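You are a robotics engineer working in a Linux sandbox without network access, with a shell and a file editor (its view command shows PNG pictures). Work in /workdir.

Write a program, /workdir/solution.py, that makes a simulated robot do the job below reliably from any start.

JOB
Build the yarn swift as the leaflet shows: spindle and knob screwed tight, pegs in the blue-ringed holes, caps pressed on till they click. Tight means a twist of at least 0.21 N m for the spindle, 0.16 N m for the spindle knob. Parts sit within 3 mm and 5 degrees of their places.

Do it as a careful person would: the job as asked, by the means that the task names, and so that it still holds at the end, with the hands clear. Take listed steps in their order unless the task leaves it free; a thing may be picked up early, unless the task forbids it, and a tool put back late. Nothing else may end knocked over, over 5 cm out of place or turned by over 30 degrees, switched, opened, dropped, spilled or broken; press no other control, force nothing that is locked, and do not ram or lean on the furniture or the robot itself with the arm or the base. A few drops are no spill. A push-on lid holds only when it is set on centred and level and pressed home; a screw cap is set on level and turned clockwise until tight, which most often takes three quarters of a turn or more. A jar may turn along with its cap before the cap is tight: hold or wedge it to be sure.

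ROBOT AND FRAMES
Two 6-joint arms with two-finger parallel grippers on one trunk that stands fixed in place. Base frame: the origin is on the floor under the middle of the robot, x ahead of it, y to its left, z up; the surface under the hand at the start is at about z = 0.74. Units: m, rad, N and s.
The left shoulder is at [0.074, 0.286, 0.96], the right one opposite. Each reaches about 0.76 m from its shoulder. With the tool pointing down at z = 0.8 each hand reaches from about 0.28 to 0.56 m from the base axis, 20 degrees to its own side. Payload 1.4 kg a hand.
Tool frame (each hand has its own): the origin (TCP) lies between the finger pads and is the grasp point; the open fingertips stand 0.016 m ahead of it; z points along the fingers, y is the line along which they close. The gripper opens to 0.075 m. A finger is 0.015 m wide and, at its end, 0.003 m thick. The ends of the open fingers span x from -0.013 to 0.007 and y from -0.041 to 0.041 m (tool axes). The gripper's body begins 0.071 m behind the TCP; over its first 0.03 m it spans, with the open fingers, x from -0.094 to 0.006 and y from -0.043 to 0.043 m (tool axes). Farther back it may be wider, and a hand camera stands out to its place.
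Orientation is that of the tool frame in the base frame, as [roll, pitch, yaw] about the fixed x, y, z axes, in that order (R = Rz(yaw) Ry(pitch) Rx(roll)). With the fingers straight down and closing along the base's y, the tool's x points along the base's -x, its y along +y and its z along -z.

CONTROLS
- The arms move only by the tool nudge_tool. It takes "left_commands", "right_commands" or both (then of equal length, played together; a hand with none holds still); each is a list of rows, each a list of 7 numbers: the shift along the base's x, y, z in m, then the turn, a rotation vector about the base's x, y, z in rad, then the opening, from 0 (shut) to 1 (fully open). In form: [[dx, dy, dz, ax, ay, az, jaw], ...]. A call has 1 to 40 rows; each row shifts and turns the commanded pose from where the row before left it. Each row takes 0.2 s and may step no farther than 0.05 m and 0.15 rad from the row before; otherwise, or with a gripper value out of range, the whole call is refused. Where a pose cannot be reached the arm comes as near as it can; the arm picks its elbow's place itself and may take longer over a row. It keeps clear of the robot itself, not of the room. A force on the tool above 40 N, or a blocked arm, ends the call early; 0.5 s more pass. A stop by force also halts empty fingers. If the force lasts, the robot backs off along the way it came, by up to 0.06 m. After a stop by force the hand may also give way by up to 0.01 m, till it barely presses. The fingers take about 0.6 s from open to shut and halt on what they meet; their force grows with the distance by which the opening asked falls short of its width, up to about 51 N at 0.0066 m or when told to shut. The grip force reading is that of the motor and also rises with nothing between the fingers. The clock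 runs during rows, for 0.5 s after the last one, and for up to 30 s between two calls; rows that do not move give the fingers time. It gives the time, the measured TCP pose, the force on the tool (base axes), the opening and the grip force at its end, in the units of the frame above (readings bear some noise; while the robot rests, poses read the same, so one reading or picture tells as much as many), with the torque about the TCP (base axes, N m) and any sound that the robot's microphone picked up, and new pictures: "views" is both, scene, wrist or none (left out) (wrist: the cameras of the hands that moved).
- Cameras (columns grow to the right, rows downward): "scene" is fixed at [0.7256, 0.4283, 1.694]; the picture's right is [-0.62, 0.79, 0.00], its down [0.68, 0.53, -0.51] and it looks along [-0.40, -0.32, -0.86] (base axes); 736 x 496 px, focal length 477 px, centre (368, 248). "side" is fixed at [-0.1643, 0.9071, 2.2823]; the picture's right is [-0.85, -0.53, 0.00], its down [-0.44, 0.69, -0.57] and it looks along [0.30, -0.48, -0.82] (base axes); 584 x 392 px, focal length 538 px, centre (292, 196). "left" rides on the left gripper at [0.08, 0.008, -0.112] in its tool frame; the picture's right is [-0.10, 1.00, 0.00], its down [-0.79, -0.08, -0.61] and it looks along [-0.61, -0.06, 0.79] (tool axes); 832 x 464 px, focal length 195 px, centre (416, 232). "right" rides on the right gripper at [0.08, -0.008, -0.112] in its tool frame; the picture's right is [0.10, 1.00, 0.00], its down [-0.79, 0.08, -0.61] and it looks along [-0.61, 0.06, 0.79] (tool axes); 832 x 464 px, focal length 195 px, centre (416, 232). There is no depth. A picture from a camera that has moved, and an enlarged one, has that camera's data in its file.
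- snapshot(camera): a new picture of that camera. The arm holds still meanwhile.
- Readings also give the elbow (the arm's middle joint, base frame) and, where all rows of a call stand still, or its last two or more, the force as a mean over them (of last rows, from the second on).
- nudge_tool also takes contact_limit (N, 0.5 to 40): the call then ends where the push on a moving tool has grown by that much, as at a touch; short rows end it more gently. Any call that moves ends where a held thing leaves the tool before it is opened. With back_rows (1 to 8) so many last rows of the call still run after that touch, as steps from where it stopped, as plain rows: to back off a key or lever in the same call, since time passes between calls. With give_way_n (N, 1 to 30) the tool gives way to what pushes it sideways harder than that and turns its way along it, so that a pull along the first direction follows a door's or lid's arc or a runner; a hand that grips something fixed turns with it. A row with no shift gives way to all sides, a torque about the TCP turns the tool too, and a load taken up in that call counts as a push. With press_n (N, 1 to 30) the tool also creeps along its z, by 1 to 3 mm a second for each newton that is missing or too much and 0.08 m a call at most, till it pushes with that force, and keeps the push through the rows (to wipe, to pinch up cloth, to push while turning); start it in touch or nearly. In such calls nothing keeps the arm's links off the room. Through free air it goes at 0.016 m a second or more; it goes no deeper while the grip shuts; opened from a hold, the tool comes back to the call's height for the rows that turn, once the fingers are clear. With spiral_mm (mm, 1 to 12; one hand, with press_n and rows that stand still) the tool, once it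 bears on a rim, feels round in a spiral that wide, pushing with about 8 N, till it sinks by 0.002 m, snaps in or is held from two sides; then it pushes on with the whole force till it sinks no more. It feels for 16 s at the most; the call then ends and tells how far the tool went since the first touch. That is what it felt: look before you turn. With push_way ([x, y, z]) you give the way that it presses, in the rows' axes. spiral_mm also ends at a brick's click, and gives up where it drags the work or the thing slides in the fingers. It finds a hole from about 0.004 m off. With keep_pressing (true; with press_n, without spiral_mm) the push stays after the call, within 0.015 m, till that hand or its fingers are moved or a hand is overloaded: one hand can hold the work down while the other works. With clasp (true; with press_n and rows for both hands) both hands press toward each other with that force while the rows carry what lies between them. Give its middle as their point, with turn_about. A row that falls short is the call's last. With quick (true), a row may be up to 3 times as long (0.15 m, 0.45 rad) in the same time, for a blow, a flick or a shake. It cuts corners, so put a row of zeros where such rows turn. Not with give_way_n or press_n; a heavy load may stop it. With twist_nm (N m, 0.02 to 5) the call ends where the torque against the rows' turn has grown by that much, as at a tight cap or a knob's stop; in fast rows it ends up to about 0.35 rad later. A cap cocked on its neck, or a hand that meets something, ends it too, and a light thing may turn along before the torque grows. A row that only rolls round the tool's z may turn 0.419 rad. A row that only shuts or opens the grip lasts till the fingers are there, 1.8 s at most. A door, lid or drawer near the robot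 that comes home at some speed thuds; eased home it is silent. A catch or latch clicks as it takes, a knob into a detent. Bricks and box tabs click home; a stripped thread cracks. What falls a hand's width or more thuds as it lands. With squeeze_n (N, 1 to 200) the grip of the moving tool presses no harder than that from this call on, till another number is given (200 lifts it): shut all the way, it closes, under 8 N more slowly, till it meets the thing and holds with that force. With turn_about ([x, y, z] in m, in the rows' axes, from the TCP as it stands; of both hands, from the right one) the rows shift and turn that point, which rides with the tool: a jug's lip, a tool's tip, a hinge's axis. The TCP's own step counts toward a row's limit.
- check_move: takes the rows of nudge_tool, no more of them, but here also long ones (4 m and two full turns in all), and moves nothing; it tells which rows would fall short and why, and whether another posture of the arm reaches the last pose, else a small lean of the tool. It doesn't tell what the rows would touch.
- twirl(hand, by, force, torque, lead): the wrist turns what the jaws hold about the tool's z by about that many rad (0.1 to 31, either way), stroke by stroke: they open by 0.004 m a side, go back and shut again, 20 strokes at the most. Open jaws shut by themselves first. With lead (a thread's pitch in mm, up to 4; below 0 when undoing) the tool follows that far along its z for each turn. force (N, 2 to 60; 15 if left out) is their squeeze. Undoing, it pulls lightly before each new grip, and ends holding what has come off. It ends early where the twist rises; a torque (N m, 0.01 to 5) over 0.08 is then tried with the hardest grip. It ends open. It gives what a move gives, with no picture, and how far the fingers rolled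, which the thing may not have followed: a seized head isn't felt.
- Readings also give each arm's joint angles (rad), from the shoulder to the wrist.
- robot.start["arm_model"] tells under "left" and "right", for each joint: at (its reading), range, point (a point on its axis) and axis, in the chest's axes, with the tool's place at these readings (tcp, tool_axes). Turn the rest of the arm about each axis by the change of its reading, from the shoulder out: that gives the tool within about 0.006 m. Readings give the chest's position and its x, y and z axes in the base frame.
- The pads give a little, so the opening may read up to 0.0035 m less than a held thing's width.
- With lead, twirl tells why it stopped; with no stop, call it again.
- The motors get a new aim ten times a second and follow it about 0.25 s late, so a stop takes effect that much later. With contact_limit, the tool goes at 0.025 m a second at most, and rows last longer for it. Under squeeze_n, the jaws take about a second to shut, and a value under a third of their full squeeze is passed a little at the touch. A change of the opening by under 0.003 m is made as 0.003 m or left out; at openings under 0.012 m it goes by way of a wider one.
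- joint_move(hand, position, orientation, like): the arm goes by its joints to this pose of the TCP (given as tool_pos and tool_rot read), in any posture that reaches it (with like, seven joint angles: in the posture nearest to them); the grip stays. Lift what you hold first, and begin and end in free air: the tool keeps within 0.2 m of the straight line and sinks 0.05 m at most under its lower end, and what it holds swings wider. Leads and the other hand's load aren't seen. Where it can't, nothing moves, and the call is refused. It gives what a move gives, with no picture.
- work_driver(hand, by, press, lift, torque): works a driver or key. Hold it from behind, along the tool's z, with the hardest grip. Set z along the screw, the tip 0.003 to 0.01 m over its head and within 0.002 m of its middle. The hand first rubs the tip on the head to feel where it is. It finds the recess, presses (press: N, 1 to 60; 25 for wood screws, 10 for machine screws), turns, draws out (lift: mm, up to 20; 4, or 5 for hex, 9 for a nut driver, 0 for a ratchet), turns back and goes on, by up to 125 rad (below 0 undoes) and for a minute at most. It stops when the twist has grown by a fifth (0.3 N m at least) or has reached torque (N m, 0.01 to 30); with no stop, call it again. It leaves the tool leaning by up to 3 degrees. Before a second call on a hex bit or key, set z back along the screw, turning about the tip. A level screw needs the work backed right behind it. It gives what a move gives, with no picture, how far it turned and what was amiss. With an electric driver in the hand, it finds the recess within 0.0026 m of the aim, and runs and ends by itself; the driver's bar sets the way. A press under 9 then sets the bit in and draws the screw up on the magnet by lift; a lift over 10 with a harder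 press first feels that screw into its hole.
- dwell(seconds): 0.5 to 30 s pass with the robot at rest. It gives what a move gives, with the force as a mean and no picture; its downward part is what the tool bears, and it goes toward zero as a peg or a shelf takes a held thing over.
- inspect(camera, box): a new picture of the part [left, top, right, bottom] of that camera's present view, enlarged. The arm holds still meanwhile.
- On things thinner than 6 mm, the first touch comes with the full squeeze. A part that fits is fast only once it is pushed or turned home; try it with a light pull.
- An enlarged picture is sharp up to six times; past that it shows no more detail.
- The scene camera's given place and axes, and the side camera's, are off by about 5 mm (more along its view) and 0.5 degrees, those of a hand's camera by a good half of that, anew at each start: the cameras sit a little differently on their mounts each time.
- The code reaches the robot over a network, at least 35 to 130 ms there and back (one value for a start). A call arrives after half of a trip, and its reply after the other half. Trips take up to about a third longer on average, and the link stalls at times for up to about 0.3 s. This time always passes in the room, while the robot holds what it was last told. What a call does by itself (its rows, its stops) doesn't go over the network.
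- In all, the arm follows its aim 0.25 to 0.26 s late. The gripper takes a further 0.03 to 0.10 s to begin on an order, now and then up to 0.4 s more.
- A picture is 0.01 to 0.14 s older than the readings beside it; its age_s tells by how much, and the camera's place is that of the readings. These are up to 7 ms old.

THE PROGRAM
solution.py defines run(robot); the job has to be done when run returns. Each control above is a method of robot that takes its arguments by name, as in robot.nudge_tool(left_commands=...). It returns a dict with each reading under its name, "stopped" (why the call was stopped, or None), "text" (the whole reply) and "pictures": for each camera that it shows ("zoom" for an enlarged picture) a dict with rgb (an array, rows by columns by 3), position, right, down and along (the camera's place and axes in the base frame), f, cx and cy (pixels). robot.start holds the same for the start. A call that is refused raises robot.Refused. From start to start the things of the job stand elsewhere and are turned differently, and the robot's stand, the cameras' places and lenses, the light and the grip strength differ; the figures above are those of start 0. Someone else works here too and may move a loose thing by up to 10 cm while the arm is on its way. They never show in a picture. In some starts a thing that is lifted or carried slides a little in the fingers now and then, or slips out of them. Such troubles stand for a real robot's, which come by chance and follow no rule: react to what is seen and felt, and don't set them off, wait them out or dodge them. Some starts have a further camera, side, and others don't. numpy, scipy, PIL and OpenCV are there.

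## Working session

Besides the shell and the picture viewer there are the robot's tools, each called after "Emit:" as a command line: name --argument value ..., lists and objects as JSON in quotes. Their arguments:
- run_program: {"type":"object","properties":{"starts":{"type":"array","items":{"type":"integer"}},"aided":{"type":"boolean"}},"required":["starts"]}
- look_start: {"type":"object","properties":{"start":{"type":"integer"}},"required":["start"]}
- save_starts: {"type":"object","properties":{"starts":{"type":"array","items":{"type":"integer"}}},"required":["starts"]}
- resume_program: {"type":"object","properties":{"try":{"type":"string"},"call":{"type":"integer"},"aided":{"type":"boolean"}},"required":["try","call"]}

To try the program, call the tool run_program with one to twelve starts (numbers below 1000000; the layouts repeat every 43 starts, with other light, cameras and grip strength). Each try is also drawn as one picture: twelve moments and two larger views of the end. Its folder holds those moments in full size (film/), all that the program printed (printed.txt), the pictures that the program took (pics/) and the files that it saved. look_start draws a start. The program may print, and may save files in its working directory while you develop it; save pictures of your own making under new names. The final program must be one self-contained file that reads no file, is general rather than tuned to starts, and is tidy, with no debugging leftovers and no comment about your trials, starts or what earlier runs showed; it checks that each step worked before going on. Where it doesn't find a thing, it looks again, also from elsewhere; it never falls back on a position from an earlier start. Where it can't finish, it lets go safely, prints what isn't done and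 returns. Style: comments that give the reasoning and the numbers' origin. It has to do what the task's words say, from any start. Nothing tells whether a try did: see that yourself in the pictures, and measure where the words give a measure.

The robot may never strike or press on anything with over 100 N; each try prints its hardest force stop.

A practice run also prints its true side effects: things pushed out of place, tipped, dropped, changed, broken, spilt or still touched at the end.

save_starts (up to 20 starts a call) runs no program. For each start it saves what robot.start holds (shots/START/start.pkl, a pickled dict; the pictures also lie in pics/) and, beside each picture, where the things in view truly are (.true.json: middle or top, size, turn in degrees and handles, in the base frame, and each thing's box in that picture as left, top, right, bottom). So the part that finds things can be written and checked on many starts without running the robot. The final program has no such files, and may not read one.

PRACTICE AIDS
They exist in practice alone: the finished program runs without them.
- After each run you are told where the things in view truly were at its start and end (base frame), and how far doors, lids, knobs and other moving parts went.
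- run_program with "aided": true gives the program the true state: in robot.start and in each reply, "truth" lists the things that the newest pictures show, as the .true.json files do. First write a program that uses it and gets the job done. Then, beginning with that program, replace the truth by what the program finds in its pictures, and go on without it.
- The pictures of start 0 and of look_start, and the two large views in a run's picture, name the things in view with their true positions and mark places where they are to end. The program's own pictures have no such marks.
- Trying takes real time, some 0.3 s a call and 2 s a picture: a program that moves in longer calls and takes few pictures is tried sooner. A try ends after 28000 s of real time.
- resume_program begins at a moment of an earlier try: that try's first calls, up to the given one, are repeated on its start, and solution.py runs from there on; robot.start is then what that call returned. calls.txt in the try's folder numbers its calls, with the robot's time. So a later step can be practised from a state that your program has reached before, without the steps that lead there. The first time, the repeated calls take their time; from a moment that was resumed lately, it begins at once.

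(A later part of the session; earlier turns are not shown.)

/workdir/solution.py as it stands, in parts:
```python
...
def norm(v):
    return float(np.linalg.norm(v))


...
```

View /tmp/mid.png

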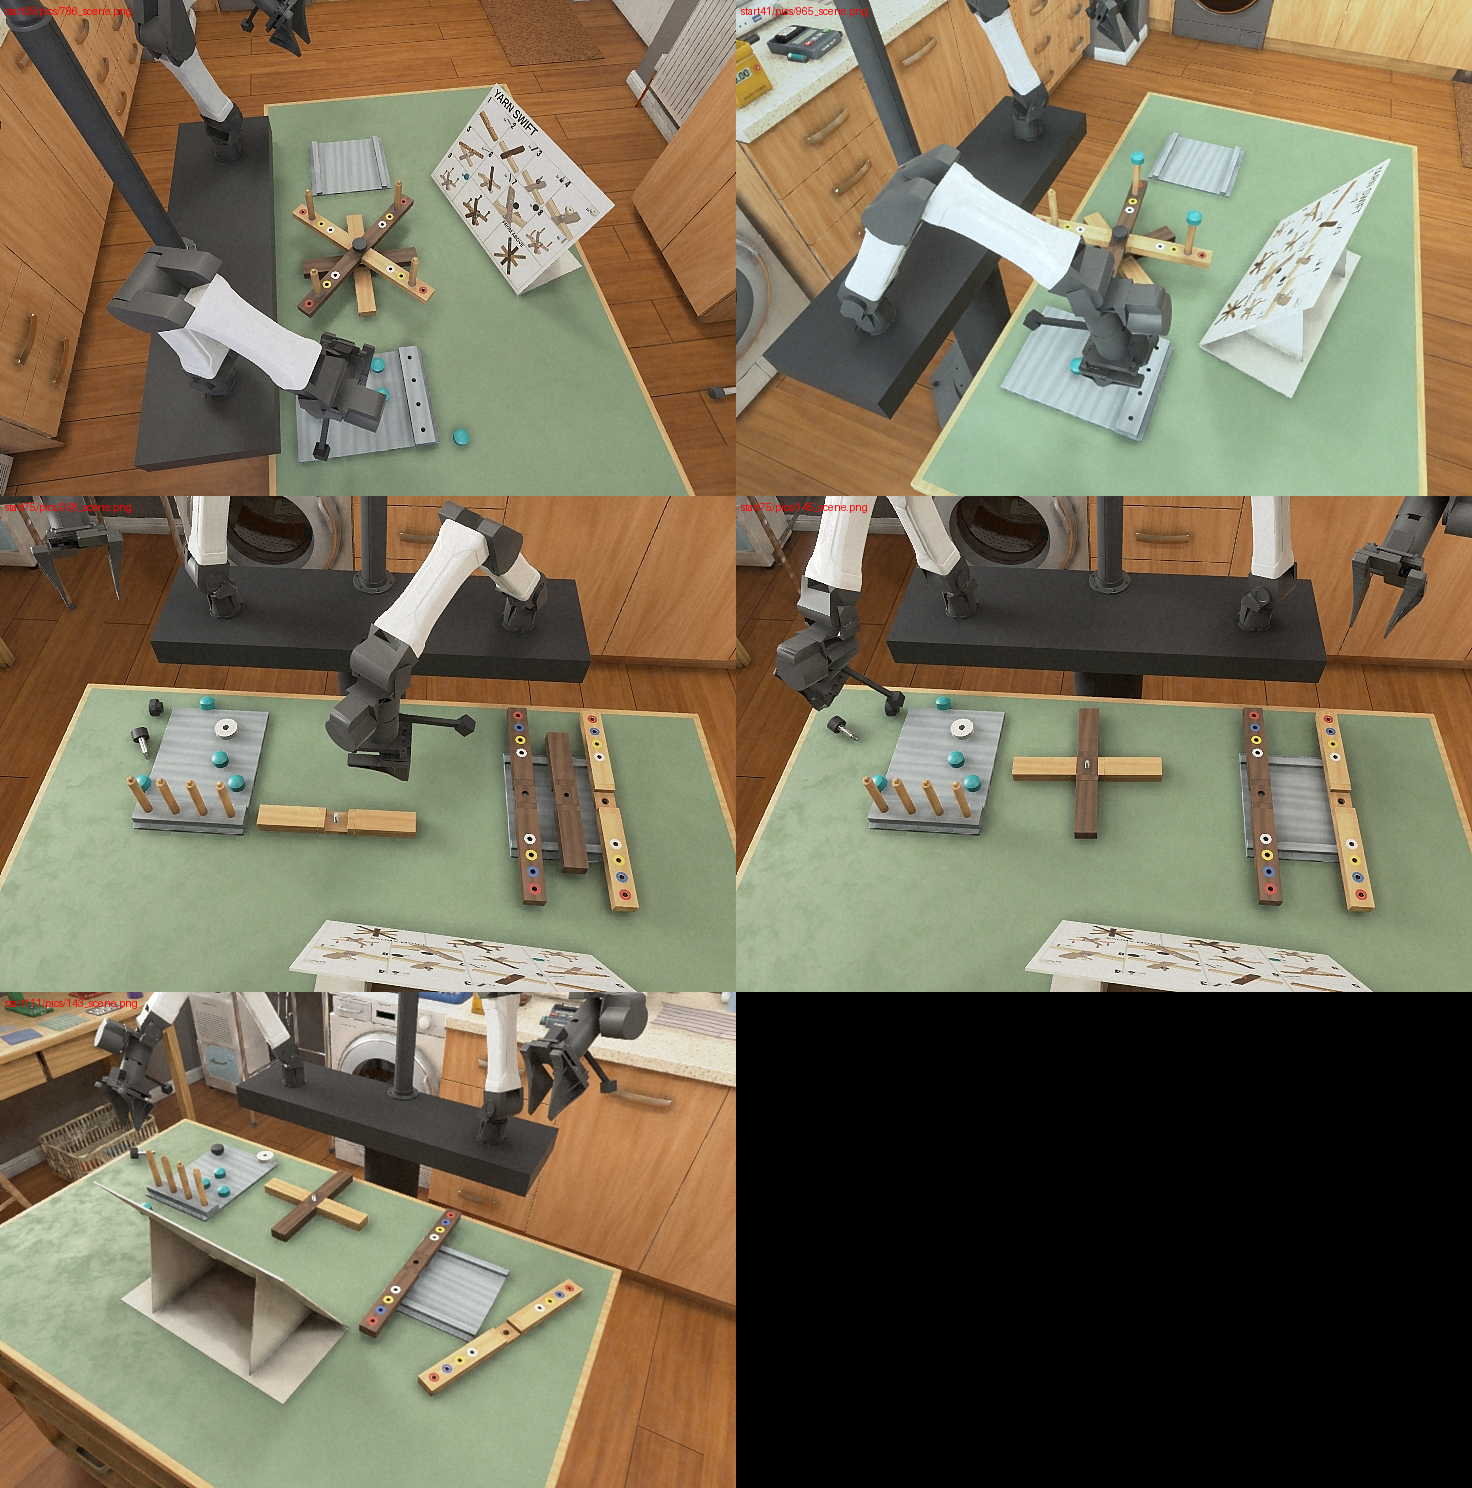

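```bash
cd /workdir && sed -n 1,130p src/j_hands.py | grep -v "#dbg"; python3 - <<'E'
from PIL import Image, ImageDraw
import glob,os
rows=[]
for s,c,side in ((39,786,'right'),(41,965,'right'),(75,38,'left'),(75,145,'right'),(111,143,'right')):
    fs=[f for f in sorted(glob.glob(f'runs/042_start{s}/pics/*_{side}.png'),key=lambda f:int(os.path.basename(f).split('_')[0])) if int(os.path.basename(f).split('_')[0])<=c+3][-5:]
    rows.append(fs)
    print(s, [l.strip() for l in open(f'runs/042_start{s}/calls.txt').read().splitlines()[c-14:c+2]])
w,h=416,232
sheet=Image.new('RGB',(w*5,h*5))
for r,fs in enumerate(rows):
    for i,f in enumerate(fs):
        im=Image.open(f).convert('RGB').resize((w,h)); ImageDraw.Draw(im).text((5,5),f[9:],fill='red'); sheet.paste(im,(w*i,h*r))
sheet.save('/tmp/mid2.png')
E
```

```text
# ---------------------------------------------------------------- taking, carrying and setting down

def examine(bench, arm, body):
    """Measure a loose part from close by. False if it isn't about where it was thought to be."""
    others = [thing for thing in bench.things if not thing.rides_on(body)]
    pictures = [bench.picture(arm.side)]
    fit(pictures, others, [arm.camera], bench.things, (10, 5, 2.5, 1.2))
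    arm.learn()
    near = apply(body.T, body.shape.corners) if body.shape.is_round else body.middle[None]
    pictures += filter(None, [bench.zoom(arm.side, near, 0.02 if body.shape.is_round else 0.06)])
    share, trial = settle(pictures, body.shape, body.T, spread(8, 5, 10, 5), others)
    # Steel mirrors the mat and matches poorly, so less will do where the part lies just as was thought.
    if share < (0.35 if norm(trial.middle - body.middle) < 0.005 else 0.5):
        return False
    body.put(trial.T)
    body.play = trial.play
    return True


def draw_back(arm):
    """Move the hand away from where it worked. What it grips without meaning to carry it is let go first."""
    if not arm.held and not arm.opening:
        arm.jaws(arm.width + 0.01)
    if norm(arm.q - PARKED * arm.mirror) > 0.05:
        arm.rise(0.05)


def seek(bench, body):
    """Find a part that has moved, with all that rides on it: in what the cameras see now, then in ever more views."""
    for arm in bench.arms:
        draw_back(arm)
    if body.goal and review(bench, body)[body] > 0.6:
        return
    before, play = body.T, body.play
    riders = [thing for thing in bench.things if thing.rides_on(body) and thing is not body]
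    bench.things = [thing for thing in bench.things if not thing.rides_on(body)]
    if body.parent or not riders:
        body.goal = None
    body.attach(None)
    pictures = [bench.picture(arm.side).keep() for arm in bench.arms] + [bench.picture("scene")]
    for attempt in range(4):
        if not find_groups(bench, pictures, [[body]], attempt):
            if riders:
                body.put(nearest_spin(body.shape, body.T, before))
                body.play = play
                bench.things += riders
            return
        for arm in sorted(bench.arms, key=lambda arm: norm(arm.foot[:3, 3] - body.p)):
            park(bench, bench.other(arm))
            pictures += other_views(bench, arm)
    bench.things += [body, *riders]
    raise Trouble(f"the {body.name} wasn't found")


def square_up(arm):
    """The pads centre and square what they hold: it can only slide between them and turn about their line."""
    body, hand = arm.held, arm.hand.T
    across, pad = hand[:3, 1], apply(hand, PAD)
    if body.shape.is_round:
        turn = swing(body.axis, body.axis - across * (across @ body.axis))
    else:
        turn = swing(max((*body.T[:3, 1:3].T, *-body.T[:3, 1:3].T), key=lambda face: face @ across), across)
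    T = turned(body.T, turn, pad)
    body.put(shifted(T, across * (across @ (pad - apply(T, body.shape.solids[0].middle)))))
    axes, lever = arm.hand.local[:3, :3], body.local[:3, 3] - apply(arm.hand.local, PAD)
    carry = np.block([[axes, np.cross(axes.T, lever).T], [np.zeros((3, 3)), axes]])
    body.play = carry @ np.diag([2.5 * MM, 1 * MM, 2.5 * MM, 0.6 * DEG, 3 * DEG, 0.6 * DEG]) ** 2 @ carry.T


def look_in_hand(bench, arm, also=(), points=None):
    """Measure how the held part lies in the fingers, and where these other bodies are."""
    body = arm.held
    square_up(arm)
    shares = bench.look(arm, [body, *also], body.middle[None] if points is None else points)
    return shares


def grip(bench, plan):
    """Close the fingers on the part. Returns the arm that holds it, or None if it lay otherwise than was thought."""
    body = plan.body
    arm, hand, opening = plan.first_grip()
    hold = inv(body.T) @ hand
    park(bench, bench.other(arm))
    arm.opening = opening
    bench.travel(arm, arm.joints_for(backed_off(hand, 0.05)))
    for height in (0.022, 0):
        before = body.T
        if not examine(bench, arm, body):
            # It may only show badly from here.
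            arm.mishaps.append(arm.joints_for(hand))
            raise Lost(body)
        body.put(nearest_spin(body.shape, body.T, before))
        hand = body.T @ hold
        stance = plan.stances(arm, hand[None, None], 0, [hold], height + 0.02, ((opening - width_of(body.shape, hold)) / 2,))
        if norm(body.middle - apply(before, body.shape.middle)) > 0.015 or stance.best()[0] == np.inf:
            return None
        arm.line(backed_off(hand, height))
    if 1 * MM < norm(arm.hand.p - hand[:3, 3]) < 7 * MM:
        arm.line(hand)
    if norm(arm.hand.p - hand[:3, 3]) < 5 * MM:
        arm.jaws(0)
    if arm.opening or abs(arm.width - width_of(body.shape, hold)) > 0.005:
        arm.mishaps.append(arm.joints_for(hand))
        arm.jaws(opening)
        arm.rise(0.05)
        return None
    body.attach(arm.camera)
    arm.held = body
    square_up(arm)
    return arm


def let_go(arm, target=None):
    """Open the jaws and rise clear. The part now lies loose, or rides on the target."""
    body, side = arm.held, arm.width
    body.attach(target)
    arm.held = None
    arm.jaws(side + 0.01)
    top = apply(body.T, body.shape.corners)[:, 2].max()
    arm.rise(np.clip(top - arm.hand.p[2] + 0.03, 0.04, 0.07))

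39 ['773 1182.0 s inspect', '774 1185.5 s nudge_tool', '775 1186.9 s nudge_tool', '776 1188.2 s nudge_tool', '777 1189.5 s nudge_tool', '778 1190.5 s nudge_tool', '779 1191.5 s nudge_tool', '780 1191.6 s snapshot', '781 1192.5 s nudge_tool', '782 1192.6 s snapshot', '783 1193.8 s nudge_tool', '784 1195.3 s nudge_tool', '785 1195.4 s snapshot', '786 1196.2 s nudge_tool', '787 1196.3 s snapshot', '788 1196.5 s snapshot']
41 ['952 1352.5 s nudge_tool', '953 1353.5 s nudge_tool', '954 1353.6 s snapshot', '955 1354.5 s nudge_tool', '956 1354.6 s snapshot', '957 1355.8 s nudge_tool', '958 1357.1 s nudge_tool', '959 1357.2 s snapshot', '960 1358.0 s nudge_tool', '961 1358.1 s snapshot', '962 1358.3 s snapshot', '963 1358.4 s inspect', '964 1359.2 s inspect', '965 1365.8 s nudge_tool', '966 1365.9 s snapshot', '967 1366.2 s inspect']
75 ['25 89.8 s nudge_tool', '26 89.9 s snapshot', '27 90.0 s snapshot', '28 90.1 s snapshot', '29 99.8 s nudge_tool', '30 104.5 s nudge_tool', '31 104.6 s snapshot', '32 104.8 s inspect', '33 105.9 s nudge_tool', '34 106.0 s snapshot', '35 106.2 s inspect', '36 107.3 s nudge_tool', '37 108.1 s nudge_tool', '38 109.2 s nudge_tool', '39 110.6 s nudge_tool', '40 110.7 s snapshot']
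75 ['132 204.0 s nudge_tool', '133 205.3 s nudge_tool', '134 205.4 s snapshot', '135 205.5 s inspect', '136 214.7 s nudge_tool', '137 216.7 s nudge_tool', '138 216.7 s snapshot', '139 216.8 s inspect', '140 217.3 s inspect', '141 219.0 s nudge_tool', '142 219.0 s snapshot', '143 219.1 s inspect', '144 219.6 s inspect', '145 221.3 s nudge_tool', '146 222.0 s nudge_tool', '147 223.2 s nudge_tool']
111 ['130 194.9 s nudge_tool', '131 196.2 s nudge_tool', '132 196.3 s snapshot', '133 196.4 s inspect', '134 205.6 s nudge_tool', '135 206.8 s nudge_tool', '136 206.8 s snapshot', '137 206.9 s inspect', '138 207.4 s inspect', '139 209.3 s nudge_tool', '140 210.1 s nudge_tool', '141 210.1 s snapshot', '142 210.2 s inspect', '143 210.7 s inspect', '144 212.6 s nudge_tool', '145 213.3 s nudge_tool']
```

View /tmp/mid2.png

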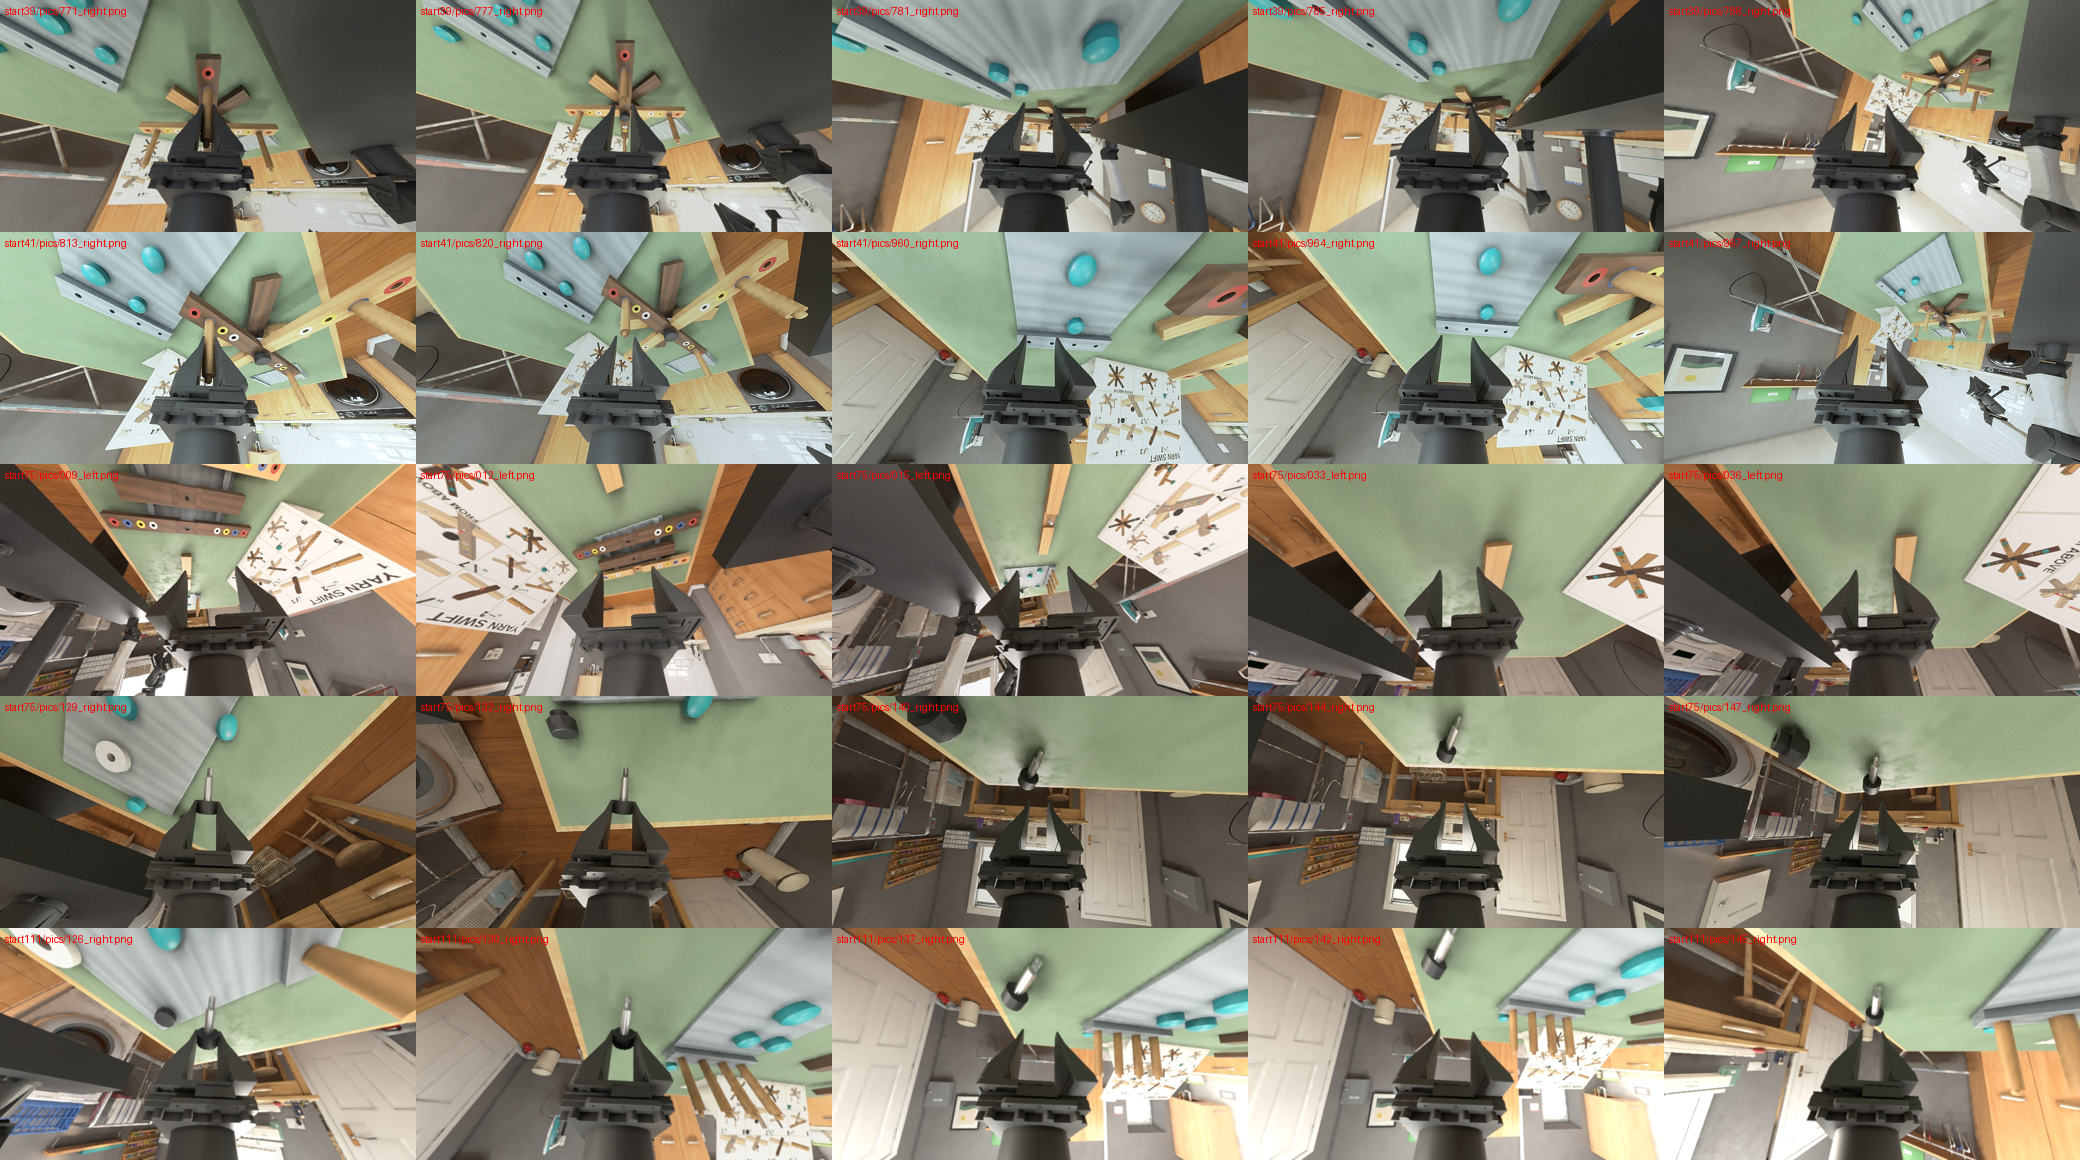

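```bash
cd /workdir && cmp solution.py runs/042_start38/solution.py && echo "same as tried"; grep -n -i -E "dbg|debug|truth|pickle|open\(|imwrite|\.save\(|TODO|start [0-9]|earlier run|trials? show|my tr(y|ies)|was seen in|runs? showed" solution.py; echo ---; grep -n "^import\|^from" solution.py; sed -n 1,30p solution.py; tail -62 solution.py; grep -n "twist" solution.py | head -12
python3 - <<'E'
import numpy as np
R={38:((.355,.067),-89,2,-44,46,[(.248,.172),(.457,.176),(.251,-.041),(.463,-.037)]),
39:((.363,-.01),-90,0,135,44,[(.469,-.116),(.47,.095),(.256,-.115),(.258,.097)]),
40:((.39,.07),-128,-38,-83,8,[(.371,.218),(.241,.049),(.409,-.079),(.539,.09)]),
41:((.388,.082),-40,51,5,-85,[(.239,.069),(.402,-.067),(.537,.095),(.374,.231)]),
42:((.368,-.061),-91,0,-47,43,[(.26,-.163),(.265,.048),(.471,-.17),(.477,.042)]),
75:((.372,-.016),-87,3,-41,48,[(.473,.095),(.272,-.127),(.485,-.115),(.26,.084)]),
76:((.374,-.023),-91,-1,-46,43,[(.477,-.132),(.483,.08),(.264,-.126),(.269,.085)]),
100:((.379,-.043),-180,-89,45,-44,[(.485,.062),(.273,-.148),(.272,.061),(.486,-.148)]),
111:((.39,-.008),-93,-1,133,44,[(.493,-.117),(.499,.096),(.282,-.111),(.288,.101)]),
135:((.393,-.005),6,-83,-128,-39,[(.51,-.1),(.485,.112),(.3,-.123),(.276,.088)])}
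w=lambda a:(a+90)%180-90
for s,(c,pf,df,pa,da,pegs) in R.items():
    print(s,'deg',w(df-pf-90),w(pa-pf-45),w(da-pa-90),'peg radius mm',np.round(np.linalg.norm(np.array(pegs)-c,axis=1)*1000,1))
E
```

```text
same as tried
---
1:import collections
2:import functools
3:import itertools
5:import cv2
6:import numpy as np
7:from scipy.spatial import ConvexHull
8:from scipy.spatial.transform import Rotation
import collections
import functools
import itertools

import cv2
import numpy as np
from scipy.spatial import ConvexHull
from scipy.spatial.transform import Rotation

MM = 0.001
DEG = np.pi / 180
X, Y, Z = np.eye(3)


class Trouble(Exception):
    """A step can't be done."""


class Lost(Exception):
    """The body given with it has left the fingers, or is no longer where it was."""


# ---------------------------------------------------------------- poses (4 x 4 matrices)

def rot(vector):
    return cv2.Rodrigues(np.asarray(vector, float))[0]


def rotvec(R):
    return Rotation.from_matrix(R).as_rotvec()
        tries[task] += 1
        if tries[task] > 15:
            raise Trouble("fifteen tries failed")
        try:
            if troubles:
                clear_hands(bench)
                # Where the same step runs into trouble twice running, the part may not lie as was thought.
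                if troubles > 1 and not missing and part.parent is None:
                    missing.append(part)
            if missing:
                seek(bench, missing[-1])
                missing.pop()
            elif step:
                # Where a step on the cross fails again and again, the cross may have spun out of the hand's sight.
                if kit.pale_arm.goal and tries[task] % 3 == 0:
                    review(bench, kit.pale_arm)
                step.action(bench, part, step.goal)
            elif loose_caps(kit):
                press_home(bench, loose_caps(kit)[0])
            elif square_cross(bench, kit.pale_arm):
                return
            troubles = 0
        except Lost as lost:
            body = lost.args[0]
            for arm in bench.arms:
                if arm.held is body:
                    arm.held = None
                    body.attach(None)
            missing += [body] * (body not in missing)
        except Trouble as trouble:
            print("Starting the step anew:", trouble)
            troubles += 1


def finish(bench):
    """Set down what is still in hand, and fold the arms away."""
    for _ in range(3):
        try:
            clear_hands(bench)
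            break
        except Lost:
            for arm in bench.arms:
                arm.held = None if arm.width < 0.005 else arm.held
        except Trouble as trouble:
            print("The hands aren't clear yet:", trouble)


def not_done(bench, kit, steps):
    left = [step.name for step in undone(bench, steps)] + ["press a cap home"] * len(loose_caps(kit)) + ["set the cross and pegs straight"]
    return ", ".join(name + f" ({count} times)" * (count > 1) for name, count in collections.Counter(left).items())


def run(robot):
    bench, kit = Bench(robot), Kit()
    steps = leaflet(kit)
    try:
        survey(bench, kit)
        build(bench, kit, steps)
        print("The swift is built.")
    except Exception as error:
        print(f"Giving up: {error!r}. Not done: {not_done(bench, kit, steps)}.")
    finish(bench)
1516:    catch. A screw is to be tightened to twist (N m).
1519:    def __init__(self, target, local, entry=0.0, catch=0.0, twist=0.0, play=None):
1520:        self.target, self.local, self.entry, self.catch, self.twist, self.play = target, local, entry, catch, twist, play
2016:def twist_of(arm):
2017:    """The twist on a screw: the lesser of what the roll joint's spring tells, less its friction, and the reading."""
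2030:    """One stroke: one move if the seat is far. Near it the twist is read every 15 degrees, then every 3."""
2037:        while done + 5 < len(steps) and twist_of(arm) < goal.twist:
2038:            done += 5 if twist_of(arm) < 0.12 else 1
2040:    twist = twist_of(arm)
2042:    return twist
2051:    width, twist = 2 * body.shape.high[0], None
2054:        if twist is None or twist > 0.15 or number % 3 == 0:
38 deg 1 0 0 peg radius mm [149.9 149.3 149.9 149.9]
39 deg 0 0 -1 peg radius mm [149.9 149.9 149.9 149.9]
40 deg 0 0 1 peg radius mm [149.2 150.5 150.2 150.3]
41 deg 1 0 0 peg radius mm [149.6 149.7 149.6 149.7]
42 deg 1 -1 0 peg radius mm [148.6 150.  150.  150. ]
75 deg 0 1 -1 peg radius mm [150.1 149.4 150.2 150.1]
76 deg 0 0 -1 peg radius mm [150.  150.  150.7 150.6]
100 deg 1 0 1 peg radius mm [149.2 149.2 149.2 149.9]
111 deg 2 1 1 peg radius mm [150.  150.7 149.2 149.3]
135 deg 1 1 -1 peg radius mm [150.7 148.8 150.2 149.5]
```

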